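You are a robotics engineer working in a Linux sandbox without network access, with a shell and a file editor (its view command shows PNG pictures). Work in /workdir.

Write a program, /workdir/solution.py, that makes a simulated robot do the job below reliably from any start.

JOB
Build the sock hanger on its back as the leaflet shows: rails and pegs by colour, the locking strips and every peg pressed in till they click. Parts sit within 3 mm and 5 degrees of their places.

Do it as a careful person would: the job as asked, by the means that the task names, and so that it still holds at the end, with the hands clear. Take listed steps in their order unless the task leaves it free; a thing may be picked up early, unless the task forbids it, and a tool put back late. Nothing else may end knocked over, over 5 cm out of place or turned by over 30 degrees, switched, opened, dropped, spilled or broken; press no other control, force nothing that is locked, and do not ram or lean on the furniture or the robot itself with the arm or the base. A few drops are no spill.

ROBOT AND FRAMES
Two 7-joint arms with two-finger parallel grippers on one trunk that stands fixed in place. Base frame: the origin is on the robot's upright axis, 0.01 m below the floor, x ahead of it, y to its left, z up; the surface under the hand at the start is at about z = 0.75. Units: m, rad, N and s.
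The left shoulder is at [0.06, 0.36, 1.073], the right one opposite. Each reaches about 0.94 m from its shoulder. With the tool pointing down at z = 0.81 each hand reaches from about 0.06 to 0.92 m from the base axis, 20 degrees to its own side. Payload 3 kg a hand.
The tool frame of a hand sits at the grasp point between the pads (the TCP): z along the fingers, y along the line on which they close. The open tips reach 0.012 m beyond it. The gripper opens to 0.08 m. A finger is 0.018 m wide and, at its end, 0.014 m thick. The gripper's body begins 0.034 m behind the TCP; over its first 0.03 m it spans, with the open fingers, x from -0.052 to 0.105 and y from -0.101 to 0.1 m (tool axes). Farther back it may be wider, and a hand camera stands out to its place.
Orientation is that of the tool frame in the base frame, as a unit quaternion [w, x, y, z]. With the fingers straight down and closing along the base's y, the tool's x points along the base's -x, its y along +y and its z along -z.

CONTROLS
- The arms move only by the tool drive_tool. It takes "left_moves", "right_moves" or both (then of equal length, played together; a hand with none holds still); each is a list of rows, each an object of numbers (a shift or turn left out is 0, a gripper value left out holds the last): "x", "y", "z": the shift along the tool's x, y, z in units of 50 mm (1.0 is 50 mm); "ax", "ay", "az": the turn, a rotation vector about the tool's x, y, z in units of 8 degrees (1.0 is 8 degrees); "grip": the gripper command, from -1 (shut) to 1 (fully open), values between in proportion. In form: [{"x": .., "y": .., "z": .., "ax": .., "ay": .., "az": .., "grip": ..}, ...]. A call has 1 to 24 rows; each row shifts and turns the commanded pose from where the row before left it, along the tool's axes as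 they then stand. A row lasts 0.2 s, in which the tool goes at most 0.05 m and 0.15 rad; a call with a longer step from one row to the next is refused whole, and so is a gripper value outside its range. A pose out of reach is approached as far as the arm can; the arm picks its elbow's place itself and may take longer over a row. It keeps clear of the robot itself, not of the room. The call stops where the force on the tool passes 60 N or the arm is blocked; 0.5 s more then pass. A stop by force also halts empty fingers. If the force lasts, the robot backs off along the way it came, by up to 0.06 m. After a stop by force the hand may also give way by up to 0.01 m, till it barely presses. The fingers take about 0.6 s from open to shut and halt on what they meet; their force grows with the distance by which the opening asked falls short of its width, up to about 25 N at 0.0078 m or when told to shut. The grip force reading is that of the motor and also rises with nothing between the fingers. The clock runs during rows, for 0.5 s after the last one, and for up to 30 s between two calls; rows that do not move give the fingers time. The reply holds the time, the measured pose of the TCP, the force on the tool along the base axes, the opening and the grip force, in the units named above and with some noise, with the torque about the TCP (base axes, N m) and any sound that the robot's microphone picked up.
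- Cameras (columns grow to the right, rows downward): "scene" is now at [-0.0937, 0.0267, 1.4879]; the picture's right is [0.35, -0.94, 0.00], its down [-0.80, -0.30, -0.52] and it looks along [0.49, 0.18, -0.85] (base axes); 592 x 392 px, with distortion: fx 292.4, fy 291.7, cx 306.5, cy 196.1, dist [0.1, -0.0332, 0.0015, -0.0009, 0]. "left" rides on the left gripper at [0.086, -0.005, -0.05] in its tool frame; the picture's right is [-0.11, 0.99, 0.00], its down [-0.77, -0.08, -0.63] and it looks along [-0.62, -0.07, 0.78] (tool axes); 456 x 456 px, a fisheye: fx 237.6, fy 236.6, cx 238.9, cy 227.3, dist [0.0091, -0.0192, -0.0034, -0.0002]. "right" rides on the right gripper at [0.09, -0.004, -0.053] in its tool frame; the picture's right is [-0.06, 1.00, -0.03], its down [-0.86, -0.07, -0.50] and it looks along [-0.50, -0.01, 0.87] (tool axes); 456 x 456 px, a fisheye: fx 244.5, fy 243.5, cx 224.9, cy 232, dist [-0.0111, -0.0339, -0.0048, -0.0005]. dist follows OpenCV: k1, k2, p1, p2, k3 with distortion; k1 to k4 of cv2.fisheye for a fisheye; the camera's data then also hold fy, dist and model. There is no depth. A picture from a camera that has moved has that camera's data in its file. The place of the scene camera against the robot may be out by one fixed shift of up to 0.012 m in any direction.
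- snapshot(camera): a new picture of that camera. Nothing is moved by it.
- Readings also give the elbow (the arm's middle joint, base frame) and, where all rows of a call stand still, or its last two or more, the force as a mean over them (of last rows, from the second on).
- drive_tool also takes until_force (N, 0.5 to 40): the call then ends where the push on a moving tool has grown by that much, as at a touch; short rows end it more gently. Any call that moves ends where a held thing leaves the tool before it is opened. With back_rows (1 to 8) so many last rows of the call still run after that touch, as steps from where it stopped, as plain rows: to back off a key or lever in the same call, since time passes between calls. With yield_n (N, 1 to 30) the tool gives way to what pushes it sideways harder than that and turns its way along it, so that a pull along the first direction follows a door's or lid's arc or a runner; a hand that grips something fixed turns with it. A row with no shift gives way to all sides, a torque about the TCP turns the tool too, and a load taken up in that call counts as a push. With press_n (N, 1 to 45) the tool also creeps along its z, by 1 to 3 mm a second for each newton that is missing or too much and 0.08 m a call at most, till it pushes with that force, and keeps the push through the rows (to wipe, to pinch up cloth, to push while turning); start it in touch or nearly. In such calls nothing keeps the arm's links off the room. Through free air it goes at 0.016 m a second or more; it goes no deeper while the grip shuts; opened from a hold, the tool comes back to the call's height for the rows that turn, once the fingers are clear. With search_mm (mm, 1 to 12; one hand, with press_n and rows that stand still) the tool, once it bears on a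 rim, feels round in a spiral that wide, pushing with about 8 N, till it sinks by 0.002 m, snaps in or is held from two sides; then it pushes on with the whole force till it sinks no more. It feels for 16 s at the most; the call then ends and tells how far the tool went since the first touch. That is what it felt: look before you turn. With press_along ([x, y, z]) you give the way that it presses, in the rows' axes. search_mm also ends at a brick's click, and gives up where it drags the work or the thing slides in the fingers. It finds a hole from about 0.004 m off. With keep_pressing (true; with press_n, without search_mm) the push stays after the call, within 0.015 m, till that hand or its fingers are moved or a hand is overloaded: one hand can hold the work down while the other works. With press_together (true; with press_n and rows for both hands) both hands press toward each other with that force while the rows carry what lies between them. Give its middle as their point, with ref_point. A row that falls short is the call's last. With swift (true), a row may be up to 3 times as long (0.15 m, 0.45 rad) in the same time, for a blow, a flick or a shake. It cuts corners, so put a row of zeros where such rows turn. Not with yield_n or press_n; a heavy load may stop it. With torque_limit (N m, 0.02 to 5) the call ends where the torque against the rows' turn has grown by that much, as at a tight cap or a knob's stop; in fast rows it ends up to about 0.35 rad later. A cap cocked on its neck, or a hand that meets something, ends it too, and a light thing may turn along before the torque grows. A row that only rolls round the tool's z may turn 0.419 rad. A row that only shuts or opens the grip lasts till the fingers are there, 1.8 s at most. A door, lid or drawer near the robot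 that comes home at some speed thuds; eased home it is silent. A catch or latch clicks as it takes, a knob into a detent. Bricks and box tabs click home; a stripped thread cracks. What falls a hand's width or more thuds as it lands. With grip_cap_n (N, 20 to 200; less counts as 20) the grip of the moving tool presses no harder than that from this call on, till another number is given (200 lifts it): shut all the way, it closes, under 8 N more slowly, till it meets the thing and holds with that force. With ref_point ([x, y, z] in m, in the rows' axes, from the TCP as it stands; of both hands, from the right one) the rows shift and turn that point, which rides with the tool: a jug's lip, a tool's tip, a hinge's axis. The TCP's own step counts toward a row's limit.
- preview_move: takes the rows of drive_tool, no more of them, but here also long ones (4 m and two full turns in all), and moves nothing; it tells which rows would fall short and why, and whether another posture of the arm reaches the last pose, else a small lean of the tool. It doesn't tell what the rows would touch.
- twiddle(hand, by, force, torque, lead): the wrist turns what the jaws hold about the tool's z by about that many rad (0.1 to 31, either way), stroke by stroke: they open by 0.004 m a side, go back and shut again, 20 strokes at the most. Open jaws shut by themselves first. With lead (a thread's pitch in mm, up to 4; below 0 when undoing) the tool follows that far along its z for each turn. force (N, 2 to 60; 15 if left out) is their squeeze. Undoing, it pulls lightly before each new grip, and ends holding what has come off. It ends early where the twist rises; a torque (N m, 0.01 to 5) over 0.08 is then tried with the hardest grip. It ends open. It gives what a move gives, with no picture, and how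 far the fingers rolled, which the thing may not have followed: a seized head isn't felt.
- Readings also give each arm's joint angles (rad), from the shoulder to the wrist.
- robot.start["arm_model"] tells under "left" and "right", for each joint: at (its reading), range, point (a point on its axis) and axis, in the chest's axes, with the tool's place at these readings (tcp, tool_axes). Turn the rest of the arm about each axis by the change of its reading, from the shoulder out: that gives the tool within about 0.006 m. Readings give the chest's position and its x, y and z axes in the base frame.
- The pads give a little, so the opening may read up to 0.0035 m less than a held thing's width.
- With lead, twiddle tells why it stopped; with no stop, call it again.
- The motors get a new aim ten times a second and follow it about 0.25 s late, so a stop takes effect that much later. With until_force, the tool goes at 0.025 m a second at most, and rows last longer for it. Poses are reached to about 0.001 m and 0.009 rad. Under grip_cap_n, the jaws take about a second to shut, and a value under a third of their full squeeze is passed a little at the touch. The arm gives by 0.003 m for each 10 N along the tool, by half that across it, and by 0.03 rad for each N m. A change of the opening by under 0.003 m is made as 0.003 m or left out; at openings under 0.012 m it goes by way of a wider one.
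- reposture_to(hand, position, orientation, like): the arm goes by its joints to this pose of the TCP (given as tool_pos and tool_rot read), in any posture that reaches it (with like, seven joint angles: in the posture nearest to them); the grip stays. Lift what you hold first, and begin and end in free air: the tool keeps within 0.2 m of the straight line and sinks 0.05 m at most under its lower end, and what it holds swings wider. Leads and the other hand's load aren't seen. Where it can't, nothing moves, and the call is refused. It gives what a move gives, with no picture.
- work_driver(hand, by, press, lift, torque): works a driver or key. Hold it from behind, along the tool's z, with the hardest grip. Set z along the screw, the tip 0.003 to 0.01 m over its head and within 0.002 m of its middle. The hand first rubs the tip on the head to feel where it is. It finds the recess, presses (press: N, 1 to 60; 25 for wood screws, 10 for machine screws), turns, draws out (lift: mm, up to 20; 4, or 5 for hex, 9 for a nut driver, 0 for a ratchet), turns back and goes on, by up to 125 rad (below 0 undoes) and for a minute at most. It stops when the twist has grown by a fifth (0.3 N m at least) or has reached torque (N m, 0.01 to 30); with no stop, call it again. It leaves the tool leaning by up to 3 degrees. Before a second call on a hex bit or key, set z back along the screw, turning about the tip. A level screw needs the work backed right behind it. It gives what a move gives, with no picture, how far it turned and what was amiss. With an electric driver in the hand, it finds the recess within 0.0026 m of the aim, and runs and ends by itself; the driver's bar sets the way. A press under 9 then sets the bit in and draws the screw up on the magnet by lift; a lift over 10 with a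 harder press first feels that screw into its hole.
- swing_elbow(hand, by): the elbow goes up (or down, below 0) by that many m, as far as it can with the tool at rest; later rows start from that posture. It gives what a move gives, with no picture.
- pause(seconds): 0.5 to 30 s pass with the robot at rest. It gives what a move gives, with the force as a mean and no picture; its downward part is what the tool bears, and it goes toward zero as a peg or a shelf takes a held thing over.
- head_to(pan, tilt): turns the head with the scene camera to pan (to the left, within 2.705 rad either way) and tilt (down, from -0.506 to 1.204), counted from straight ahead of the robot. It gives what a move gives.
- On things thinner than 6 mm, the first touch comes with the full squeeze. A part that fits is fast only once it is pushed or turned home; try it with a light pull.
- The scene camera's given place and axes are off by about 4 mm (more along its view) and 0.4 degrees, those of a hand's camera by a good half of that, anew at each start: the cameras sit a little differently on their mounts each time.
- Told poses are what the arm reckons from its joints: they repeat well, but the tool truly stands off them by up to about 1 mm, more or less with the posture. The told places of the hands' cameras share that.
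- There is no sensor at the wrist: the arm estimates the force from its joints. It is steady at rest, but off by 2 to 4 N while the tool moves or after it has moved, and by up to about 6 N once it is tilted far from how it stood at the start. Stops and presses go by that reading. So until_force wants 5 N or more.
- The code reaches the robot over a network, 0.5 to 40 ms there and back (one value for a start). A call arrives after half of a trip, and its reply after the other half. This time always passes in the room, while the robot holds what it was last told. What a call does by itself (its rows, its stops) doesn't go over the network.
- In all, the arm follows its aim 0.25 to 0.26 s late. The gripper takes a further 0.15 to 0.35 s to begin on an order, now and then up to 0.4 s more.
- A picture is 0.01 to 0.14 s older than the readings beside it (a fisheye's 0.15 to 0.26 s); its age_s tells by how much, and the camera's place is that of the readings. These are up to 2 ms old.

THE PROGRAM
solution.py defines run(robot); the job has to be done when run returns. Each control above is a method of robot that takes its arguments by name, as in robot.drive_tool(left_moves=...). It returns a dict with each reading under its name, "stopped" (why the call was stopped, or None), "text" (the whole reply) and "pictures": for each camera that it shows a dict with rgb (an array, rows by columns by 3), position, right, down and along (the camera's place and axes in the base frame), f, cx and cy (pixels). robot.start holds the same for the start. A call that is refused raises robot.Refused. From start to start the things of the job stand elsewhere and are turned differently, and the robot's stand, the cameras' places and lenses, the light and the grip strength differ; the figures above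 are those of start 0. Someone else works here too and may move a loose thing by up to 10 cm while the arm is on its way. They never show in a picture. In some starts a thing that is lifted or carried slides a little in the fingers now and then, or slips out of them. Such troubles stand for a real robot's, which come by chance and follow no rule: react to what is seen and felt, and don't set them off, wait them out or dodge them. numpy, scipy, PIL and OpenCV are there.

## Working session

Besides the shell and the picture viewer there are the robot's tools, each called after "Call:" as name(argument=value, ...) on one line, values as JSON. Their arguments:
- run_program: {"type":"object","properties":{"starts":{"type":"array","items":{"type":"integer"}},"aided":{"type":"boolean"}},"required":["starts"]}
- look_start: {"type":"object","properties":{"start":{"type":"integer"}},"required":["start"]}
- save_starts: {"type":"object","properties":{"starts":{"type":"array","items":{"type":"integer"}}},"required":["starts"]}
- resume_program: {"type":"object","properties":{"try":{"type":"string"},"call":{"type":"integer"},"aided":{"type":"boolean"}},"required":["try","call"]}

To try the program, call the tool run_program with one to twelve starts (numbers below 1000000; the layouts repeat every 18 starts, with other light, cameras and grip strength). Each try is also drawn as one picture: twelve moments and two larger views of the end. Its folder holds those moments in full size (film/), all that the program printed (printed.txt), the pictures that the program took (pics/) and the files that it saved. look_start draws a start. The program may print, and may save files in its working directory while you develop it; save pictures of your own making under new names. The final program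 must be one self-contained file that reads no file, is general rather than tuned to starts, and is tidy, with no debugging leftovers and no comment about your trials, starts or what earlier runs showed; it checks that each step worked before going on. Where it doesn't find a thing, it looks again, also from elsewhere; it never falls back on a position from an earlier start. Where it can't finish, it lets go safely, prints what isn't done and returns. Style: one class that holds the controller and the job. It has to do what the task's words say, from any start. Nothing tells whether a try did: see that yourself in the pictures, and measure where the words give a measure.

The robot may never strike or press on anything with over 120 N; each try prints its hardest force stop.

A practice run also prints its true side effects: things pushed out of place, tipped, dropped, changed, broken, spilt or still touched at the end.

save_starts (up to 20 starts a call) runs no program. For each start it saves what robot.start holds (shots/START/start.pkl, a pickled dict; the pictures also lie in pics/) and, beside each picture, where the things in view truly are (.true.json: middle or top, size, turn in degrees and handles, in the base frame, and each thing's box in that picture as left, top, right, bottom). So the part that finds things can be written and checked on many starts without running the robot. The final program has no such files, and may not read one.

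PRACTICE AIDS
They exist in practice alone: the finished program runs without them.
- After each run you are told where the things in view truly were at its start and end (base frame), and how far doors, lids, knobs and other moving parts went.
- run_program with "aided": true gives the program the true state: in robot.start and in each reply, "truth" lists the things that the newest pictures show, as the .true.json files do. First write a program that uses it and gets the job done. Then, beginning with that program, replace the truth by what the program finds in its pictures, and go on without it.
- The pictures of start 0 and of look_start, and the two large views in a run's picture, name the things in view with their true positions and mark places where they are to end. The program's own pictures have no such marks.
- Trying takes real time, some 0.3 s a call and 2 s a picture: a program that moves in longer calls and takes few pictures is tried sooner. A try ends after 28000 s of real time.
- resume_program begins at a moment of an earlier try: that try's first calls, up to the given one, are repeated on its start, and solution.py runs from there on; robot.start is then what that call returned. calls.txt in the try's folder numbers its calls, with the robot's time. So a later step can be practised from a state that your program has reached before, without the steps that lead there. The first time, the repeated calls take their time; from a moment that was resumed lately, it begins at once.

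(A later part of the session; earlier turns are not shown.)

```bash
cd /workdir && cat src/a_geometry.py src/b_vision.py
```

```text
"""Builds the sock hanger: rails, then locking strips, then the pegs colour by colour.

Every thing is found by matching its outline in a top-down map of the pictures, and measured by
fitting the edges of its model. A held part and its seat are measured in one and the same picture.

Poses are 4 x 4 matrices in the base frame. A hand's frame sits at the TCP, with z toward the
wrist, y along the closing line and x away from the camera. A part's frame has z up from its
underside and y across the two faces by which it is gripped. Sizes are those of a kit of scale 1.
"""
from contextlib import suppress
from itertools import product
from types import SimpleNamespace as Record

import cv2
import numpy as np
from numpy.linalg import inv, norm
from scipy.ndimage import gaussian_filter1d
from scipy.spatial.transform import Rotation

MM = 0.001
DEG = np.pi / 180

COLOURS = ("blue", "yellow", "green", "pink")  # in the order of the leaflet's steps
HUES = {  # middle and half width in degrees, least saturation
    "blue": (215, 28, 0.36), "yellow": (55, 14, 0.36), "green": (122, 42, 0.23),
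    "pink": (334, 30, 0.14), "orange": (27, 15, 0.46), "wood": (33, 14, 0.22),
}

FRAME_HALF = (100 * MM, 140 * MM)
FRAME_TOP = 22 * MM
BEAM_X = 90 * MM
STUD_Y, STUD_HEIGHT = 72 * MM, 7 * MM
SLOT_Y = (108 * MM, 36 * MM, -36 * MM, -108 * MM)
SLOT_FLOOR = 8 * MM
RAIL = (186 * MM, 16 * MM, 13.6 * MM)
STRIP = (260 * MM, 20 * MM, 11.6 * MM)
HOLE_X = (52 * MM, 0.0, -52 * MM)
BLOCK = (160 * MM, 200 * MM, 16.3 * MM)
BLOCK_HOLES = tuple(product((-55 * MM, 0.0, 55 * MM), (-75 * MM, -25 * MM, 25 * MM, 75 * MM)))
PEG = (20.4 * MM, 12 * MM, 71.2 * MM)
PEG_FLANK = np.array([(10.2, 15), (7.65, 43), (7.95, 58), (4, 71.2)]) * MM  # x and z
PEG_FOOT = np.array([(2.2, 0, 0), (7.5, 0, 9), (10.2, 0, 15)]) * MM  # corners of stem, collar and flank
STEM = 9 * MM
LEAFLET_WIDTH, LEAFLET_HEIGHT, LEAFLET_LEAN = 420 * MM, 297 * MM, 30 * DEG
TIN = (210 * MM, 210 * MM, 110 * MM)


# ---------------------------------------------------------------- poses

def shift(x=0.0, y=0.0, z=0.0):
    pose = np.eye(4)
    pose[:3, 3] = x, y, z
    return pose


def turn(x=0.0, y=0.0, z=0.0):
    pose = np.eye(4)
    pose[:3, :3] = cv2.Rodrigues(np.array([x, y, z], float))[0]
    return pose


def twist(six):
    return shift(*six[:3]) @ turn(*six[3:6])


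def untwist(pose):
    return np.r_[pose[:3, 3], Rotation.from_matrix(pose[:3, :3]).as_rotvec()]


def carry(pose, points):
    return np.asarray(points, float) @ pose[:3, :3].T + pose[:3, 3]


def wrap(angle, period=2 * np.pi):
    return (angle + period / 2) % period - period / 2


def heading(pose):
    return np.arctan2(pose[1, 0] - pose[0, 1], pose[0, 0] + pose[1, 1])


def tilt(pose):
    return np.arccos(np.clip(pose[2, 2], -1, 1))


def level(x, y, z, yaw):
    return shift(x, y, z) @ turn(z=yaw)


def raised(pose, by):
    return shift(z=by) @ pose


def at_height(pose, z):
    return raised(pose, z - pose[2, 3])


def apart(first, second):
    """The distance and the angle between two poses."""
    six = untwist(inv(first) @ second)
    return norm(six[:3]), norm(six[3:])


def close(first, second, distance, angle):
    return bool(np.all(np.array(apart(first, second)) < (distance, angle)))


def unit(vectors):
    return vectors / (norm(vectors, axis=-1, keepdims=True) + 1e-12)


def spread(x, y, z, about_x, about_y, about_z):
    """How far a pose may be off along and about its own axes, given in mm and degrees."""
    return np.array([x * MM, y * MM, z * MM, about_x * DEG, about_y * DEG, about_z * DEG])


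HALF_TURN = turn(z=np.pi)
TOOL_TO_HAND = turn(y=np.pi)


# ---------------------------------------------------------------- shapes
# A shape has boxes (lowest and highest corner), which hide what is behind them, a skin of points
# that the hands keep clear of, and edge samples.
# A sample has seven rows: point, tangent, normal and extent of either face, and (cue, 0, 0).
# Holes and dots are marks: they tell a bar's top from its other faces.

OUTLINE, CREASE, HOLE, DOT = range(4)


def edge(start, end, face, other=None, step=3 * MM):
    start, end = np.array(start, float), np.array(end, float)
    length = norm(end - start)
    along = (end - start) / length
    other = other or (-np.array(face[0]), face[1])
    margin = min(2 * MM, length / 4)
    count = int(np.clip(length / step, 5, 40))
    return [[start + along * s, along, *face, *other, (OUTLINE, 0, 0)]
            for s in np.linspace(margin, length - margin, count)]


def ring(x, y, z, radius, cue, outward=2.5 * MM):
    samples = []
    for angle in np.arange(0, 360, 15) * DEG:
        out = np.array([np.cos(angle), np.sin(angle), 0])
        samples.append([(x, y, z) + out * radius, (-out[1], out[0], 0), (0, 0, 1), out * outward,
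                        (0, 0, -1), out * outward, (cue, 0, 0)])
    return samples


def prism(outline, low, high, breadth, rims=(0, 1), skip=(), step=3 * MM):
    """The edges of an upright prism with a counter-clockwise outline."""
    corners = np.c_[np.array(outline, float), np.zeros(len(outline))]
    sides = np.roll(corners, -1, 0) - corners
    normals = unit(np.cross(sides, (0, 0, 1)))
    samples = []
    for i, (corner, side, normal) in enumerate(zip(corners, sides, normals)):
        for rim in () if i in skip else rims:
            up = np.array([0, 0, 2 * rim - 1.0])
            start = corner + (0, 0, (low, high)[rim])
            samples += edge(start, start + side, (up, -normal * breadth),
                            (normal, -up * (high - low)), step)
        if len(rims) == 2:
            samples += edge(corner + (0, 0, low), corner + (0, 0, high), (normal, side),
                            (normals[i - 1], -sides[i - 1]), step)
    return samples


def rectangle(half_x, half_y, x=0.0, y=0.0):
    return [(x + i * half_x, y + j * half_y) for i, j in ((1, -1), (1, 1), (-1, 1), (-1, -1))]


def box(half_x, half_y, low, high, x=0.0, y=0.0):
    return (x - half_x, y - half_y, low), (x + half_x, y + half_y, high)


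def box_corners(boxes):
    return np.array([corner for limits in boxes for corner in product(*limits.T)])


def box_tops(boxes, step=6 * MM):
    """Points spread over the top faces of the boxes."""
    points = []
    for low, high in boxes:
        xs, ys = (np.linspace(low[i], high[i], 2 + int((high[i] - low[i]) / step)) for i in (0, 1))
        points += product(xs, ys, [high[2]])
    return np.array(points)


def shape_of(samples, boxes, size, skin=None):
    boxes, skin = np.array(boxes, float), box_tops(boxes) if skin is None else skin
    return Record(edges=np.array(samples, float), boxes=boxes, size=np.array(size), skin=skin,
                  hull=np.r_[skin, box_corners(boxes)], side=np.eye(4), righted=None)


def moved_edges(pose, samples):
    samples = np.array(samples, float)
    samples[:, :6] = samples[:, :6] @ pose[:3, :3].T
    samples[:, 0] += pose[:3, 3]
    return samples


def slab_shape(size, rings):
    half = size[0] / 2, size[1] / 2
    samples = prism(rectangle(*half), 0, size[2], min(size[1], 20 * MM))
    for x, y, radius, cue in rings:
        samples += ring(x, y, size[2], radius, cue)
    return shape_of(samples, [box(*half, 0, size[2])], size)


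def frame_shape():
    (outer, end), inner, back, half = FRAME_HALF, 80 * MM, 93.6 * MM, 8.6 * MM
    beam = [(inner, -end), (outer, -end), (outer, end), (inner, end)]
    for y in SLOT_Y:
        beam += [(inner, y + half), (back, y + half), (back, y - half), (inner, y - half)]
    samples = prism(rectangle(9 * MM, 128 * MM), 0, 6 * MM, 18 * MM, rims=(1,), skip=(1, 3))
    boxes = [box(9 * MM, 128 * MM, 0, 6 * MM)]
    for side in (1, -1):
        samples += prism(side * np.array(beam), 0, FRAME_TOP, 10 * MM, rims=(1,))
        samples += prism(rectangle(inner, 6 * MM, y=side * 134 * MM), 0, 12 * MM, 12 * MM,
                         rims=(1,), skip=(0, 2))
        for y in SLOT_Y:
            border = y + side * 12 * MM
            samples += edge((-7 * MM, border, 6 * MM), (7 * MM, border, 6 * MM),
                            ((0, 0, 1), (0, side * 6 * MM, 0)))
        boxes += [box(10 * MM, end, 0, FRAME_TOP, x=side * BEAM_X),
                  box(inner, 6 * MM, 0, 12 * MM, y=side * 134 * MM)]
        boxes += [box(3 * MM, 3 * MM, FRAME_TOP, FRAME_TOP + STUD_HEIGHT, side * BEAM_X, y)
                  for y in (STUD_Y, -STUD_Y)]
    return shape_of(samples, boxes, (2 * outer, 2 * end, FRAME_TOP))


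def peg_shape():
    outline, half = np.r_[PEG_FLANK, PEG_FLANK[::-1] * (-1, 1)], PEG[1] / 2
    body = prism(outline, -half, half, 5 * MM, skip=(len(outline) - 1,), step=1.5 * MM)
    stem = prism(rectangle(2.2 * MM, 2.2 * MM), 0, STEM, 4 * MM)
    boxes = [box(9.5 * MM, half, STEM, 36 * MM), box(8 * MM, half, 36 * MM, 62 * MM),
             box(6 * MM, half, 62 * MM, PEG[2]), box(2.5 * MM, 2.5 * MM, 0, STEM)]
    return shape_of([*moved_edges(turn(x=np.pi / 2), body), *(row for row in stem if row[0][2] < STEM)], boxes, PEG)


def leaflet_shape():
    """The sheet leans back from its foot line, which runs along y."""
    half = LEAFLET_HEIGHT / 2, LEAFLET_WIDTH / 2
    stand = shift(z=4.5 * MM) @ turn(y=LEAFLET_LEAN - np.pi / 2) @ shift(x=half[0])
    samples = moved_edges(stand, prism(rectangle(*half), -0.01 * MM, 0, 20 * MM, rims=(1,)))
    return shape_of(samples, [box(20 * MM, half[1], 0, 5 * MM, x=20 * MM)], (0, LEAFLET_WIDTH, 0),
                    carry(stand, box_tops([box(*half, 0, 0)], 9 * MM)))


def lying_shape(shape, quarters, righted):
    """The shape in a frame that has x along it and z up from the face on which it lies.

    `side` is that frame within the shape's own, `righted` the shape a quarter turn nearer to upright.
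    """
    side = turn(y=-np.pi / 2 * (shape.size[2] > shape.size[0])) @ turn(x=quarters * np.pi / 2)
    size = abs(shape.size @ side[:3, :3])
    side = shift(z=shape.size[2] / 2) @ side @ shift(z=-size[2] / 2)
    lying = shape_of(moved_edges(inv(side), shape.edges), np.sort(carry(inv(side), shape.boxes), axis=1), size)
    lying.side, lying.righted = side, righted
    return lying


def ways_to_lie(kind):
    shape = SHAPES[kind]
    if kind == "peg":
        return [lying_shape(shape, quarters, shape) for quarters in (0, 1)]
    sides = [lying_shape(shape, quarters, shape) for quarters in (1, -1)]
    return [shape, *sides, lying_shape(shape, 2, sides[0])]


def hand_boxes(gap):
    """Four boxes round the gripper's body, its camera and the wrist, then six round the fingers."""
    boxes = [box(24 * MM, 102 * MM, 34 * MM, 50 * MM), box(32 * MM, 104 * MM, 50 * MM, 130 * MM),
             box(79 * MM, 22 * MM, 34 * MM, 70 * MM, x=-26 * MM), box(50 * MM, 50 * MM, 130 * MM, 270 * MM)]
    for side in (1, -1):
        for thick, low, high in ((14, -12, 8), (20, 8, 15), (27, 15, 34)):
            boxes.append(box(10 * MM, thick * MM / 2, low * MM, high * MM,
                             y=side * (gap + thick * MM) / 2))
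    return np.array(boxes)


SHAPES = {
    "frame": frame_shape(),
    "rail": slab_shape(RAIL, [(x, 0, 3.2 * MM, HOLE) for x in HOLE_X]),
    "strip": slab_shape(STRIP, [(x, 0, 5 * MM, DOT) for x in (STUD_Y, -STUD_Y)]),
    "block": slab_shape(BLOCK, []),
    "peg": peg_shape(),
    "leaflet": leaflet_shape(),
    "tin": shape_of([], [box(TIN[0] * x, TIN[1] * y, 0, TIN[2]) for x, y in ((0.5, 0.2), (0.38, 0.38), (0.2, 0.5))], TIN),
}
LYING = {kind: ways_to_lie(kind) for kind in ("rail", "strip", "peg")}


def squared(hold, height):
    """A part's pose in the hand once the pads have centred it and turned it parallel to them."""
    along, across = unit(hold[:3, 0] * (1, 0, 1)), (0, np.sign(hold[1, 1]), 0)
    pose = shift(*carry(hold, (0, 0, height / 2)) * (1, 0, 1))
    pose[:3, :3] = np.c_[along, across, np.cross(along, across)]
    return pose @ shift(z=-height / 2)


def thing_of(kind, colour, number=""):
    """A thing on the table. Its base is the frame or the block, if it sits in one of them."""
    return Record(name=f"{colour} {kind} {number}".strip(), kind=kind, colour=colour, shape=SHAPES[kind],
                  pose=None, base=None, seat=None, done=False)


def hidden(eye, points, pose, boxes, slack=2 * MM):
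    """Which points lie behind one of the boxes, seen from the eye. A box round the eye hides nothing."""
    back = inv(pose)
    eye = carry(back, eye)
    rays = carry(back, points) - eye + 1e-9
    first, second = ((boxes[:, None, i] - eye) / rays for i in (0, 1))
    enter, leave = np.minimum(first, second).max(2), np.maximum(first, second).min(2)
    return ((enter < leave) & (enter > 0) & (enter < 1 - slack / norm(rays, axis=1))).any(0)


def box_distance(points, pose, boxes):
    """The least distance from the points to each box, below zero where a point is inside."""
    local = carry(inv(pose), points)[:, None]
    beyond = np.maximum(boxes[:, 0] - local, local - boxes[:, 1])
    distance = norm(np.maximum(beyond, 0), axis=2) + np.minimum(beyond.max(2), 0)
    return distance.min(0, initial=1.0)


# ---------------------------------------------------------------- pictures

def camera_pose(picture):
    """The camera's pose as the robot tells it."""
    left, _, right = np.linalg.svd(np.array([picture[k] for k in ("right", "down", "along")], float).T)
    pose = shift(*picture["position"])
    pose[:3, :3] = left @ right
    return pose


def balanced(rgb):
    """The picture with its colour cast removed, going by the dark grey table top."""
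    rgb = rgb.astype(np.float32)
    coarse = cv2.blur(rgb, (7, 7))[::4, ::4].reshape(-1, 3)
    top = coarse.max(1)
    grey = coarse[(top > 25) & (top < 125) & (top - coarse.min(1) < 0.3 * top)]
    if len(grey) < 200:
        return rgb
    return rgb / np.median(grey / grey.mean(1, keepdims=True), axis=0)


def view_of(picture, pose, hand=None, gap=0.0):
    rgb = balanced(np.asarray(picture["rgb"]))
    return Record(
        rgb=rgb, hsv=cv2.cvtColor(cv2.GaussianBlur(rgb, (0, 0), 0.7) / 255, cv2.COLOR_RGB2HSV),
        focal=np.array([picture["f"], picture.get("fy", picture["f"])], float),
        centre=np.array([picture["cx"], picture["cy"]], float),
        dist=np.r_[picture.get("dist", ()), np.zeros(5)], fisheye=picture.get("model") == "fisheye",
        pose=pose, hand=hand, gap=gap, masks={})


def lens(view, local):
    """The pixels of points given in the camera's frame."""
    k = view.dist
    if view.fisheye:
        radius = norm(local[:, :2], axis=1) + 1e-12
        angle = np.minimum(np.arctan2(radius, local[:, 2]), 1.35)
        bent = angle * np.polyval([k[3], k[2], k[1], k[0], 1], angle ** 2)
        return local[:, :2] * (bent / radius)[:, None] * view.focal + view.centre
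    x, y = np.clip(local[:, :2] / np.maximum(local[:, 2:], 1e-6), -1.6, 1.6).T
    square = x * x + y * y
    gain = np.polyval([k[4], k[1], k[0], 1], square)
    return np.c_[x * gain + 2 * k[2] * x * y + k[3] * (square + 2 * x * x),
                 y * gain + 2 * k[3] * x * y + k[2] * (square + 2 * y * y)] * view.focal + view.centre


def project(view, points):
    return lens(view, carry(inv(view.pose), points))


def in_sight(view, points, solids=()):
    """Which points are inside the picture and behind neither the hand nor one of the solids."""
    local = carry(inv(view.pose), points)
    pixels = lens(view, local)
    seen = ((pixels > 4) & (pixels < np.array(view.rgb.shape[1::-1]) - 5)).all(1)
    seen &= unit(local)[:, 2] > np.cos(58 * DEG)
    if view.hand is not None:
        solids = [(view.hand, hand_boxes(view.gap)), *solids]
    for pose, boxes in solids:
        seen[seen] = ~hidden(view.pose[:3, 3], points[seen], pose, boxes)
    return seen


def sample(image, pixels, smooth=cv2.INTER_LINEAR):
    pixels = np.asarray(pixels, np.float32)
    if pixels.ndim == 2:
        return sample(image, pixels[None], smooth)[0]
    return cv2.remap(image, pixels[..., 0], pixels[..., 1], smooth, borderMode=cv2.BORDER_REPLICATE)


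def ramp(values, middle, width):
    return np.clip((values - middle) / width + 0.5, 0, 1)


def mask(view, colour):
    """How well each pixel has this colour, from 0 to 1."""
    if colour not in view.masks:
        hue, saturation, value = cv2.split(view.hsv)
        if colour == "white":
            result = ramp(value * (1 - saturation), 0.52, 0.4) * ramp(-saturation, -0.3, 0.2)
        else:
            middle, half, least = HUES[colour]
            result = (ramp(-abs(wrap(hue - middle, 360)), -half, 8) * ramp(saturation, least, 0.14)
                      * ramp(saturation * value, 0.06, 0.05))
        view.masks[colour] = result.astype(np.float32)
    return view.masks[colour]


def blank_out(view, colour, points):
    """Leaves it open whether the part of the picture that the points span has this colour."""
    pixels = project(view, points[carry(inv(view.pose), points)[:, 2] > 0])
    if len(pixels) > 2:
        outline = [cv2.convexHull(np.int32(pixels))]
        cv2.polylines(cv2.fillPoly(mask(view, colour), outline, 0.5), outline, True, 0.5, 5)


# ---------------------------------------------------------------- finding things

CELL = 3 * MM
MAP_X, MAP_Y = np.arange(0.1, 1.1, CELL), np.arange(-0.8, 1.1, CELL)


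def top_map(views, colours, z, solids=(), neutral=()):
    """A map of the plane at height z: 1 where it has one of the colours, -1 where not.

    It is 0 where the plane is unseen or has a neutral colour.
    """
    grid = np.stack([*np.meshgrid(MAP_X, MAP_Y, indexing="ij"), np.full((len(MAP_X), len(MAP_Y)), z)], -1)
    points = grid.reshape(-1, 3)
    total, weights = 0.0, 1e-6
    for view in views:
        image, blank = (np.minimum(sum(mask(view, colour) for colour in some), 1) for some in (colours, neutral))
        weight = in_sight(view, points, solids) / norm(points - view.pose[:3, 3], axis=1) ** 4
        weight = weight.reshape(grid.shape[:2])
        total += weight * sample(np.float32((2 * image - 1) * (1 - blank)), project(view, points).reshape(*weight.shape, 2))
        weights += weight
    return (total / weights).astype(np.float32)


def footprint(boxes, yaw, half, grow=0.0):
    """The turned boxes from above, as a square piece of map round their origin."""
    image = np.zeros((2 * half + 1, 2 * half + 1), np.uint8)
    for low, high in boxes:
        outline = np.array(rectangle(*((high - low)[:2] / 2 + grow - CELL / 2), *(high + low)[:2] / 2))
        cells = outline @ turn(z=yaw)[:2, :2].T / CELL + half
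        cv2.fillConvexPoly(image, np.int32(np.round(cells[:, ::-1] * 16)), 1, shift=4)
    return image.astype(np.float32)


def matches(chart, boxes, count, upright=False):
    """The best places (score, x, y, yaw) where the map shows the boxes' footprint and nothing round it.

    An upright thing covers the map behind it too.
    """
    best, best_yaw = np.full(chart.shape, -1.0), np.zeros(chart.shape)
    half = int((norm(box_corners(boxes)[:, :2], axis=1).max() + 0.05) / CELL)
    outer = boxes - [(0, 0, 0), (30 * MM * upright, 0, 0)]
    for yaw in np.arange(-90, 90, 2.5) * DEG / (1 + upright):
        inside = footprint(boxes, yaw, half)
        around = np.maximum(footprint(outer, yaw, half, 18 * MM * (1 + upright))
                            - footprint(boxes, yaw, half, 6 * MM), 0)
        score = cv2.filter2D(chart, -1, (inside / inside.sum() - around / around.sum()) / 2,
                             borderType=cv2.BORDER_CONSTANT)
        best_yaw[score > best] = yaw
        best = np.maximum(best, score)
    found = []
    for _ in range(count):
        i, j = np.unravel_index(best.argmax(), best.shape)
        found.append((best[i, j], MAP_X[i], MAP_Y[j], best_yaw[i, j]))
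        local = np.stack(np.meshgrid(MAP_X - MAP_X[i], MAP_Y - MAP_Y[j], indexing="ij"), -1)
        local = abs(local @ turn(z=best_yaw[i, j])[:2, :2])
        best[(local < box_corners(boxes)[:, :2].max(0) + 10 * MM).all(2)] = -1
    return found


# ---------------------------------------------------------------- measuring things

def usable_edges(view, edges, pose, scale, solids, with_creases):
    """The samples that show as a clean step: points, pixels, inward normals and cues.

    Creases run between the top and a side, which may be too dark to show against the table.
    """
    points = edges[:, 0] * scale
    to_camera = inv(view.pose) @ pose
    pixels = lens(view, carry(to_camera, points))
    along = lens(view, carry(to_camera, points + edges[:, 1] * MM)) - pixels
    normals = unit(np.c_[-along[:, 1], along[:, 0]])
    to_eye = inv(to_camera)[:3, 3] - points
    front = np.array([(edges[:, i] * to_eye).sum(1) > 0 for i in (2, 4)])
    top = np.array([edges[:, i] @ pose[2, :3] > 0.9 for i in (2, 4)])
    width = np.array([((lens(view, carry(to_camera, points + edges[:, i] * scale)) - pixels) * normals).sum(1)
                      for i in (3, 5)])
    creases = with_creases & top.any(0) & (front & (abs(width) > 2)).all(0)
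    front = np.where(creases, top, front & (abs(width) > 0.3))
    cues, inward = np.where(creases, CREASE, edges[:, 6, 0]), np.where(front[0], width[0], width[1])
    keep = (front[0] != front[1]) & (abs(inward) > 2) & (front[0] | (cues < HOLE))
    keep[keep] = in_sight(view, carry(pose, points[keep]), solids)
    return points[keep], pixels[keep], (normals * np.sign(inward)[:, None])[keep], cues[keep]


def find_steps(view, colour, pixels, normals, cues, radius):
    """How far along each normal the picture steps into the colour, and whether it does at all."""
    pitch, span = 0.25, 7
    offsets = np.arange(-radius - 2 * span * pitch, radius + 2 * span * pitch + 1e-6, pitch)
    line = pixels[:, None] + offsets[None, :, None] * normals[:, None]
    aside = np.c_[-normals[:, 1], normals[:, 0]][:, None]
    rgb = sum(sample(view.rgb, line + k * aside, cv2.INTER_CUBIC) for k in (-1, 0, 1)) / 3
    shade = rgb.max(2)
    member = np.where(np.isin(cues, (CREASE, HOLE))[:, None], shade / (shade.max(1, keepdims=True) + 1),
                      sum(sample(mask(view, colour), line + k * aside) for k in (-1, 1)) / 2)
    slope = gaussian_filter1d(rgb, 2.5, axis=1, order=1, mode="nearest") / pitch
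    rise = np.roll(member, -span, 1) - np.roll(member, 2 * span - 3, 1)
    score = norm(slope, axis=2) * np.clip(rise, 0, 0.6) * (1 - 0.4 * (offsets / radius) ** 2)
    rows, at = np.arange(len(pixels)), np.where(abs(offsets) <= radius, score, -1).argmax(1)
    steep = (slope * unit(rgb[rows, at + span] - rgb[rows, at - span])[:, None]).sum(2)
    peak = np.where(abs(np.arange(len(offsets)) - at[:, None]) <= 5, steep, -1e9).argmax(1)
    before, top, after = (steep[rows, peak + k] for k in (-1, 0, 1))
    found = (top >= before) & (top >= after) & (top > 4) & (rise[rows, at] > 0.2)
    fine = np.clip(0.5 * (before - after) / (before - 2 * top + after - 1e-6), -1, 1)
    return offsets[peak] + pitch * fine, found


def fit(things, guess, views, scale, loose, solids=(), radii=(7, 4, 2.5, 2), camera_loose=()):
    """Fits the edges of things that move as one, from a guess at the pose of the first of them.

    The guess may be off by about `loose`. With camera_loose (six figures for the camera's mount,
    one for the scale) these are fitted too. `support` is the share of the edges that agree, for
    the motion in the plane that they confirm least. Pegs that ride along only hide things.
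    """
    sigma = np.r_[loose, 0.25, camera_loose]
    state = np.zeros(14)
    places = [np.eye(4)] + [inv(things[0].pose) @ thing.pose for thing in things[1:]]

    def misses(values, seen):
        body, mount = guess @ twist(values), twist(values[7:13])
        return np.concatenate([
            ((lens(view, carry(inv(view.pose @ mount) @ body, points * (scale + values[13])))
              - target) * normals).sum(1) - values[6] for view, points, target, normals in seen])

    for radius in radii:
        pose, size = guess @ twist(state), scale + state[13]
        own = [(pose @ place, thing.shape.boxes * size) for thing, place in zip(things, places)]
        seen, found, marks = [], np.zeros(0, bool), np.zeros(0, bool)
        for view, (i, thing) in product(views, enumerate(things)):
            if i and thing.kind == "peg":
                continue
            moved = Record(**{**vars(view), "pose": view.pose @ twist(state[7:13])})
            others = own if thing.kind == "frame" else own[:i] + own[i + 1:]
            points, pixels, normals, cues = usable_edges(moved, thing.shape.edges, own[i][0], size,
                                                         [*solids, *others], thing.kind in ("rail", "strip"))
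            if len(points):
                offset, hit = find_steps(view, thing.colour, pixels, normals, cues, radius)
                target = pixels + offset[:, None] * normals
                keep = hit | (cues != CREASE)  # a crease shows only in some lights
                seen.append((view, carry(places[i], points[keep]) / size, target[keep], normals[keep]))
                found, marks = np.r_[found, hit[keep]], np.r_[marks, cues[keep] >= HOLE]
        if found.sum() < 12:
            return Record(pose=guess, support=0.0, share=0.0, marked=0.0, count=len(found), mount=np.eye(4), scale=scale)
        miss = misses(state, seen)
        slopes = np.array([(misses(state + 1e-3 * s * np.eye(14)[i], seen) - miss) * 1e3
                           for i, s in enumerate(sigma)]).T
        before = state[:len(sigma)] / sigma
        step = np.zeros(len(sigma))
        for tolerance in np.geomspace(radius / 2, max(0.35, radius / 8), 6):
            trust = found / (1 + ((miss + slopes @ step) / tolerance) ** 2) ** 1.5 / 0.6 ** 2
            step = -np.linalg.solve((slopes.T * trust) @ slopes + np.eye(len(sigma)),
                                    slopes.T @ (trust * miss) + before)
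        state[:len(sigma)] += step * sigma
    agrees = found & (abs(miss + slopes @ step) < 0.8)
    planar = unit(slopes[:, [0, 1, 5]] / sigma[[0, 1, 5]] * (1, 1, 4 / things[0].shape.size[:2].max()))
    whole, part = planar.T @ planar, planar[agrees].T @ planar[agrees]
    support = np.linalg.eigvals(np.linalg.solve(whole + 0.05 * np.eye(3), part)).real.min()
    return Record(pose=guess @ twist(state), support=support, share=agrees[~marks].mean(), count=len(agrees),
                  marked=(agrees[marks] - 0.25).sum() / (marks.sum() + 12), mount=twist(state[7:13]), scale=scale + state[13])


def merit(result):
    return result.share + result.support + result.marked


def peg_swing(view, colour, hold, scale):
    """Roughly the swing about the TCP that brings a held peg's tip to where the hand's camera sees it."""
    axis = project(view, carry(view.hand @ hold, np.outer(np.arange(45, -70, -0.25) * MM, (0, 0, 1))))
    hue, saturation, _ = sample(view.hsv, axis, cv2.INTER_NEAREST).T
    hue = wrap(hue - hue[0], 360)
    alike = (abs(hue - np.median(hue[:80])) < 11) & (saturation > 0.6 * np.median(saturation[:80]))
    tip = axis[np.cumsum(np.maximum(alike, sample(mask(view, colour), axis)) - 0.6).argmax()]
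    foot, down = np.r_[PEG_FOOT, PEG_FOOT * (-1, 1, 1)] * scale, unit(axis[-1] - axis[0])
    return min(np.arange(-40, 40, 0.25) * DEG, key=lambda swing: abs(
        ((project(view, carry(view.hand @ turn(y=swing) @ hold, foot)) - tip) @ down).max()))
```

```bash
cd /workdir && cat src/c_reach.py; cat dev/x_log.py dev/wrap.py dev/vt.py dev/tr.py dev/show.py dev/mk.sh
```

```text
# ---------------------------------------------------------------- the arms

HANDS = ("left", "right")
SIDE = {"left": 1, "right": -1}
ROW_KEYS, ROW_UNITS = ("x", "y", "z", "ax", "ay", "az"), spread(50, 50, 50, 8, 8, 8)
FULLY_OPEN = 80 * MM
SHORTEST_SPAN, LONGEST_SPAN = 0.2126, 0.7194


def shoulder(hand):
    return np.array([0.06, 0.36 * SIDE[hand], 1.073])


def bearing(hand, pose):
    x, y, _ = pose[:3, 3] - shoulder(hand)
    return np.arctan2(y, x)


def wrist_span(hand, pose):
    """The distance from the shoulder to the wrist with the hand at this pose."""
    x, y, z = carry(inv(pose), shoulder(hand))
    return np.hypot(np.hypot(x, y) - 0.088, z - 0.207)


def wrist_roll(hand, pose):
    """About how far the last joint stands from the middle of its range."""
    return wrap(heading(pose) - bearing(hand, pose) + SIDE[hand] * 45 * DEG)


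def reach_margin(hand, pose):
    span = wrist_span(hand, pose)
    return min(LONGEST_SPAN - span, span - SHORTEST_SPAN, 0.1 * (2.55 - abs(wrist_roll(hand, pose))))


def within_reach(hand, pose, margin=3 * MM):
    """The pose, shifted toward or away from the shoulder as far as the arm needs."""
    outward = np.array([np.cos(bearing(hand, pose)), np.sin(bearing(hand, pose))])
    for _ in range(6):
        span = wrist_span(hand, pose)
        pose = shift(*outward * (np.clip(span, SHORTEST_SPAN + margin, LONGEST_SPAN - margin) - span)) @ pose
    return pose


def straight(start, end, stride):
    """The poses after start on the straight way to end, each within one row of the last."""
    six = untwist(inv(start) @ end)
    count = int(max(norm(six[:3]) / stride, norm(six[3:]) / 0.14)) + 1
    return [start @ twist(six * (i + 1) / count) for i in range(count)]


def sweep(hand, start, end):
    """Poses from start to end that turn the hand the way round that its wrist allows."""
    angle = (wrist_roll(hand, end) - wrist_roll(hand, start)) + (bearing(hand, end) - bearing(hand, start))
    first, last = (np.r_[pose[:3, 3], untwist(pose @ turn(z=-heading(pose)))[3:]] for pose in (start, end))
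    count = int(max(norm((last - first)[:3]) / 0.04, (abs(angle) + norm((last - first)[3:])) / 0.135)) + 2
    return [twist(first + (last - first) * s) @ turn(z=heading(start) + angle * s)
            for s in np.linspace(0, 1, count)]


def run_in(goal):
    """The last two poses of a way. The arm rounds off small steps, so the last one is kept large."""
    return [raised(goal, 5 * MM) @ turn(x=1.5 * DEG), goal]


class Dev(HangerBuilder):
    def build(self):
        self.log, self.ref, self.seen = [], None, {}
        TAP.log = self.log
        try:
            super().build()
        finally:
            try:
                T = self.robot.snapshot(camera='scene').get('truth') or []
                self.log.append(' tilts ' + ''.join('%d,' % t['tilt'] for t in T if t['tilt'] > 1))
            except Exception as e:
                print(e)
            print('s%.3f G%d' % (self.scale, getattr(self, 'gmax', 0)), ''.join(self.log))
    def drive(self, *a, **k):
        r = super().drive(*a, **k)
        self.gmax = max(getattr(self, 'gmax', 0), self.read('grasp_force'))
        T = self.reading.get('truth') or []
        if self.load and self.load.kind != 'strip' and not self.load.shape.righted:
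            C = [t for t in T if t['name'].startswith(self.load.colour) and t['name'].endswith(self.load.kind)]
            mid = self.load.pose @ shift(z=self.load.shape.size[2] / 2 * self.scale)
            if C:
                t = min(C, key=lambda t: norm(np.array(t['centre']) - mid[:3, 3]))
                e = carry(inv(mid), t['centre']) * 1000
                if norm(e) < 35:
                    TAP.note('        true-believed', np.round(e, 1), 'tilt', t['tilt'], '/ %.1f' % (tilt(self.load.pose) / DEG))
                    p = carry(inv(self.pose()), t['centre']) * 1000
                    if self.ref is None:
                        self.ref = p
                        if t['tilt'] > 2 or abs(e[2]) > 2.8: self.log.append('{kick@%d z%.0f t%d}' % (TAP.n, e[2], t['tilt']))
                    elif norm(p - self.ref) > 2.6:
                        self.log.append('{slid@%d %.0f %.0f t%d}' % (TAP.n, *(p - self.ref)[::2], t['tilt'])); self.ref = p
        if r and 'left the tool' in r: self.log.append('<OUT@%d>' % TAP.n)
        if 'press_n' in k: self.log.append('w')
        if not self.load: self.ref = None
        if self.reading.get('heard') and 'snap' not in str(self.reading['heard']): self.log.append('<%s@%d>' % (self.reading['heard'], TAP.n))
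        return r
    def install(self, part, seats):
        TAP.note('==', part.name); self.log.append(' ' + part.colour[0] + part.kind[0].upper())
        super().install(part, seats)
    def take(self, part, plan):
        TAP.note('-- take', part.name, plan.hand, '%.2f' % plan.cost, _six(plan.grasp), 'gap %.1f' % (plan.gap * 1000), 'to', plan.seat and plan.seat.name); TAP.tag = 'take ' + part.name
        r = super().take(part, plan)
        self.log.append((plan.hand[0] if r else '?') + ('[c%d]' % plan.cost if plan.cost > 9 else ''))
        return r
    def line_up(self, part, plan, *a):
        TAP.tag = 'line ' + part.name
        h0 = self.hold
        r = super().line_up(part, plan, *a)
        TAP.note('   hold changed', _six(inv(h0) @ self.hold))
        d = untwist(inv(h0) @ self.hold) / spread(1, 1, 1, 1, 1, 1)
        if max(abs(d[::2])) > 1.4: self.log.append('(h %.0f %.0f p%.0f)' % tuple(d[::2]))
        return r
    def push_in(self, home, snap=(0, 0)):
        part = self.load or Record(name='fingers', kind='none')
        e = carry(inv(home), self.pose()[:3, 3]) * 1000
        r = super().push_in(home, snap); TAP.tag = 'after ' + part.name
        TAP.note('   pushed', part.name, '%.1f' % (r * 1000), self.clicked, 'first touch', np.round(e, 1))
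        if part.kind == 'peg' and snap == (0, 0): self.log.append('f%.1f' % (STEM * self.scale * 1000 - r * 1000))
        else: self.log.append('!' if self.clicked else '.' if abs(r) < .0027 else '^%.1f@%d' % (r * 1000, TAP.n))
        return r
    def search(self, thing, views):
        TAP.note('-- search', thing.name)
        if len(self.log): self.log.append('(search %s@%d)' % (thing.name, TAP.n))
        return super().search(thing, views)
    def find_again(self, part, *a):
        TAP.note('-- LOST', part.name); self.log.append('(LOST@%d)' % TAP.n); TAP.tag = 'lost ' + part.name
        super().find_again(part, *a)
        face = 'seat' if part.seat else [s is part.shape for s in LYING[part.kind]].index(True)
        TAP.note('   found', face, _six(part.pose)); self.log.append('(face %s t%.0f z%.0f)' % (face, tilt(part.pose) / DEG, (part.pose[2, 3] - self.table) * 1000))
    def hand_over(self, part):
        TAP.note('-- hand over', part.name)
        r = super().hand_over(part); self.log.append('H' if r else '(hand over failed@%d)' % TAP.n)
        return r
    def make_room(self, part):
        TAP.note('-- make room', part.name); self.log.append('[room@%d' % TAP.n)
        r = super().make_room(part); self.log.append(']')
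        return r
    def standing_fit(self, colour, seat, views, solids, posture=UPRIGHT, yaws=range(0, 180, 30)):
        r = super().standing_fit(colour, seat, views, solids, posture, yaws)
        if len(yaws) == 1:
            T = [t['tilt'] for t in TAP.shots[-1]['truth'] or [] if 'peg' in t['name'] and norm(np.array(t['centre'])[:2] - r.pose[:2, 3]) < 0.02]
            TAP.note('   stance %.1f share %.2f true' % (tilt(r.pose) / DEG, r.share), T)
            if tilt(r.pose) > 2.5 * DEG or r.share < 0.45 or sum(T) > 2: self.log.append('/%.1f:%s%s' % (tilt(r.pose) / DEG, '%d' % T[0] if T else '', ' sh%.2f' % r.share if r.share < .5 else ''))
        return r
    def glide(self, goal, gap=None):
        r = super().glide(goal, gap)
        if not r: self.log.append('(SHORT@%d)' % TAP.n)
        return r
    def check_row(self, seats):
        TAP.note('-- check row'); TAP.tag = 'row'; self.log.append(' |')
        super().check_row(seats)
    def draw_out(self, *a):
        TAP.tag = 'out'; n = TAP.n; r = super().draw_out(*a)
        if not r: self.log.append('(WEDGED@%d)' % n)
        return r
    def set_down(self, part):
        TAP.note('-- set down', part.name); self.log.append('(down@%d)' % TAP.n)
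        return super().set_down(part)
    def press_home(self, part):
        TAP.note('-- press home', part.name); self.log.append('P')
        return super().press_home(part)


_peg_swing = peg_swing
def peg_swing(*a):
    r = _peg_swing(*a); TAP.note('   swing %.1f' % (r / DEG))
    if abs(r) > 2 * DEG: TAP.log.append('s%.0f' % (r / DEG))
    return r


# ================================================================ development only
import pickle as _pickle, traceback as _traceback


class Tap:
    """Logs every call."""
    def __init__(self, robot):
        self._robot, self.start, self.Refused = robot, robot.start, robot.Refused
        self.n, self.last, self.shots, self.tag = 0, robot.start, [], ''
        self.file = open('trace.txt', 'w')

    def note(self, *a):
        print(*a, file=self.file, flush=True)

    def __getattr__(self, name):
        def call(**kw):
            self.n += 1
            try:
                r = getattr(self._robot, name)(**kw)
            except self.Refused as e:
                self.note(self.n, name, 'REFUSED', e)
                raise
            if name == 'snapshot':
                self.shots.append(dict(n=self.n, tag=self.tag, cam=kw['camera'], pic=r['pictures'][kw['camera']], truth=r.get('truth'),
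                                       reading={k: v for k, v in self.last.items() if k != 'pictures'}))
                self.note(self.n, 'snapshot', kw['camera'], '#%d' % (len(self.shots) - 1), self.tag)
            elif 'time' in r:
                self.last = r
                h = kw.get('hand') or ('right' if 'right_moves' in kw else 'left')
                known = set(self.start) | {'truth'}
                extra = {k: v for k, v in r.items() if k not in known and 'joints allow' not in k and 'mean force' not in k and 'stopped in' not in k}
                q = r[h + '_tool_rot']
                p = np.eye(4); p[:3, :3] = Rotation.from_quat(np.roll(q, -1)).as_matrix(); p = p @ TOOL_TO_HAND
                lean = untwist(turn(z=-heading(p)) @ p)[3:5] / DEG
                self.note(self.n, name[:5], h[0], len(kw.get(h + '_moves', ())), {k: v for k, v in kw.items() if 'moves' not in k and name != 'reposture_to'} or '', 't', r['time'],
                          r[h + '_tool_pos'], 'yaw %.1f lean %.1f %.1f' % (heading(p) / DEG, *lean), 'F', r[h + '_wrist_force'], 'gap', r[h + '_finger_gap'], r[h + '_grasp_force'], *(['J', np.round(r[h + '_joint angles'], 1).tolist()] if r[h + '_tool_pos'][2] > 0.93 and self.n > 50 else []),
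                          ('STOP ' + r['stopped'].replace('the force on the tool changed by as much as was asked', 'FORCE').split('; the commanded')[0][:230]) if r['stopped'] else '', extra or '')
            return r
        return call


def _six(p):
    return np.array2string(untwist(p) / spread(1, 1, 1, 1, 1, 1), precision=2, suppress_small=True, max_line_width=200)


_fit = fit


def fit(things, guess, views, *a, **k):
    r = _fit(things, guess, views, *a, **k)
    TAP.note('      fit', things[0].colour, things[0].kind, len(things), 'v', len(views), 'at', np.round(r.pose[:3, 3] * 1000, 1), '%.1f' % (heading(r.pose) / DEG), 'd', _six(inv(guess) @ r.pose),
             'sup %.2f share %.2f n %d' % (r.support, r.share, r.count))
    return r


def run(robot):
    global TAP
    TAP = Tap(robot)
    job = Dev(TAP)
    try:
        job.build()
    except Exception:
        TAP.note(_traceback.format_exc()); print(_traceback.format_exc()[-150:])
    finally:
        _pickle.dump(TAP.shots, open('shots.pkl', 'wb'))
        _pickle.dump({k: v for k, v in vars(job).items() if k not in ('robot', 'views')}, open('state.pkl', 'wb'))

import sys,pickle,json,glob,time
sys.path.insert(0,'/workdir/dev'); sys.path.insert(0,'/workdir/tmp')
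from sheet import sheet
for f in sorted(glob.glob('/workdir/src/*.py')): exec(compile(open(f).read(),f,'exec'))
np.set_printoptions(precision=2,suppress=True,linewidth=200)
def six(p): return untwist(p)/spread(1,1,1,1,1,1)
def hand_of(r,h):
    q=r[h+'_tool_rot'];P=shift(*r[h+'_tool_pos']);P[:3,:3]=Rotation.from_quat(q[1:]+q[:1]).as_matrix();return P@TOOL_TO_HAND
def overlay(view,things,scale,k=2,solids=(),flip=True):
    im=cv2.resize(np.clip(view.rgb[...,::-1],0,255).astype(np.uint8),None,fx=k,fy=k,interpolation=cv2.INTER_CUBIC)
    for t,pose in things:
        own=[(pose,t.shape.boxes*scale)] if t.kind=='frame' else []
        P,u,n,kind=usable_edges(view,t.shape.edges,pose,scale,[*own,*solids],t.kind=='rail')
        if not len(P): continue
        off,hit=find_steps(view,t.colour,u,n,kind,2)
        for a,b,o,h in zip(u,n,off,hit):
            p=(a+.5)*k-.5
            col=(0,255,0) if h and abs(o)<.8 else (0,0,255)
            cv2.circle(im,tuple(np.int32(p+.5)),1,col,-1)
            if h: cv2.line(im,tuple(np.int32(p+.5)),tuple(np.int32(p+.5+b*o*k*5)),(255,0,255),1)
    return np.ascontiguousarray(im[::-1,::-1]) if flip else im
def shots(run):
    S=pickle.load(open(f'/workdir/runs/{run}/shots.pkl','rb'));V=[]
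    for s in S:
        c=s['cam'];v=view_of(s['pic'],camera_pose(s['pic']),*(() if c=='scene' else (hand_of(s['reading'],c),s['reading'][c+'_finger_gap'])))
        v.tag,v.cam,v.n,v.truth=s['tag'],c,s['n'],s['truth'];V.append(v)
    return V
def bgr(v):
    im=np.clip(v.rgb[...,::-1],0,255).astype(np.uint8)
    return np.ascontiguousarray(im if v.cam=='scene' else im[::-1,::-1])
def calibrated():
    from truth import truth
    for k,(run,s,q) in pickle.load(open('/workdir/tmp/cal2.pkl','rb')).items():
        V=shots(run)
        for v in V:
            if v.cam!='scene': v.pose=v.pose@q[v.cam].mount
        yield k,s,{h:q[h].pose for h in q},V,truth(k)
def job_of(run):
    j=HangerBuilder.__new__(HangerBuilder);j.__dict__.update(pickle.load(open(f'/workdir/runs/{run}/state.pkl','rb')))
    V=shots(run)
    for v in V: v.pose=v.pose@j.mounts[v.cam]
    for t in j.things: t.shape=SHAPES[t.kind]
    return j,V
import re,sys
# tr.py run first last  : compact trace between call numbers (first may be a pattern, last a count with +)
L=open(f'/workdir/runs/{sys.argv[1]}/trace.txt').read().split('\n')
a=sys.argv[2]
i=next(k for k,l in enumerate(L) if (l.startswith(a+' ') if a.isdigit() else a in l))
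n=int(sys.argv[3]);out=[]
for l in L[i:]:
    if re.match(r'\d',l):
        n-=1
        if n<0: break
    l=re.sub(r" t [\d.]+ "," ",l);l=re.sub(r"\{'until_force': (\d+)\}",r"uf\1",l);l=re.sub(r"STOP stopped in row \d+ \(\w+ hand\): FORCE","STOP",l)
    l=re.sub(r",? ?'stops so far': '[^']*'","",l).replace('{}','').replace('drive ','').replace('(the readings are from after the stop)','').replace('the force on the tool passed its ','')
    l=re.sub(r"\[(-?0\.\d+), (-?0\.\d+), ([01]\.\d+)\] yaw",lambda m:'%.1f %.1f %.1f y'%tuple(float(x)*1e3 for x in m.groups()),l)
    l=re.sub(r"gap (\S+)",lambda m:'g%.1f'%(float(m[1])*1e3) if float(m[1])<1 else m[0],l).replace(',','').replace('lean ','L')
    l=re.sub(' +',' ',l).replace('[ ','[').replace(' ]',']')
    if 'true-believed' in l and out: out[-1]+=' |'+l.replace('true-believed ','').replace('tilt ','t').replace(' / ','/')
    else: out.append(l)
print('\n'.join(o[:200] for o in out))
exec(open('/workdir/dev/vt.py').read())
# show.py run cols scale idx...
S=pickle.load(open(f'/workdir/runs/{sys.argv[1]}/shots.pkl','rb'))
ims=[]
for i in map(int,sys.argv[4:]):
    im=S[i]['pic']['rgb'][...,::-1]
    im=np.ascontiguousarray(im[:,68:524] if S[i]['cam']=='scene' else im[::-1,::-1]);cv2.putText(im,str(i),(4,16),0,.6,(0,255,255),2);ims.append(im)
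sheet(ims,int(sys.argv[2]),'/workdir/tmp/a.png',float(sys.argv[3]))
#!/bin/sh
# mk.sh [dev class file]: builds solution.py
cd /workdir
if [ -n "$1" ]; then cat src/*.py dev/wrap.py "$@" > solution.py; else cat src/*.py > solution.py; fi
python3 -c "import ast;ast.parse(open('solution.py').read())" && wc -l solution.py
```

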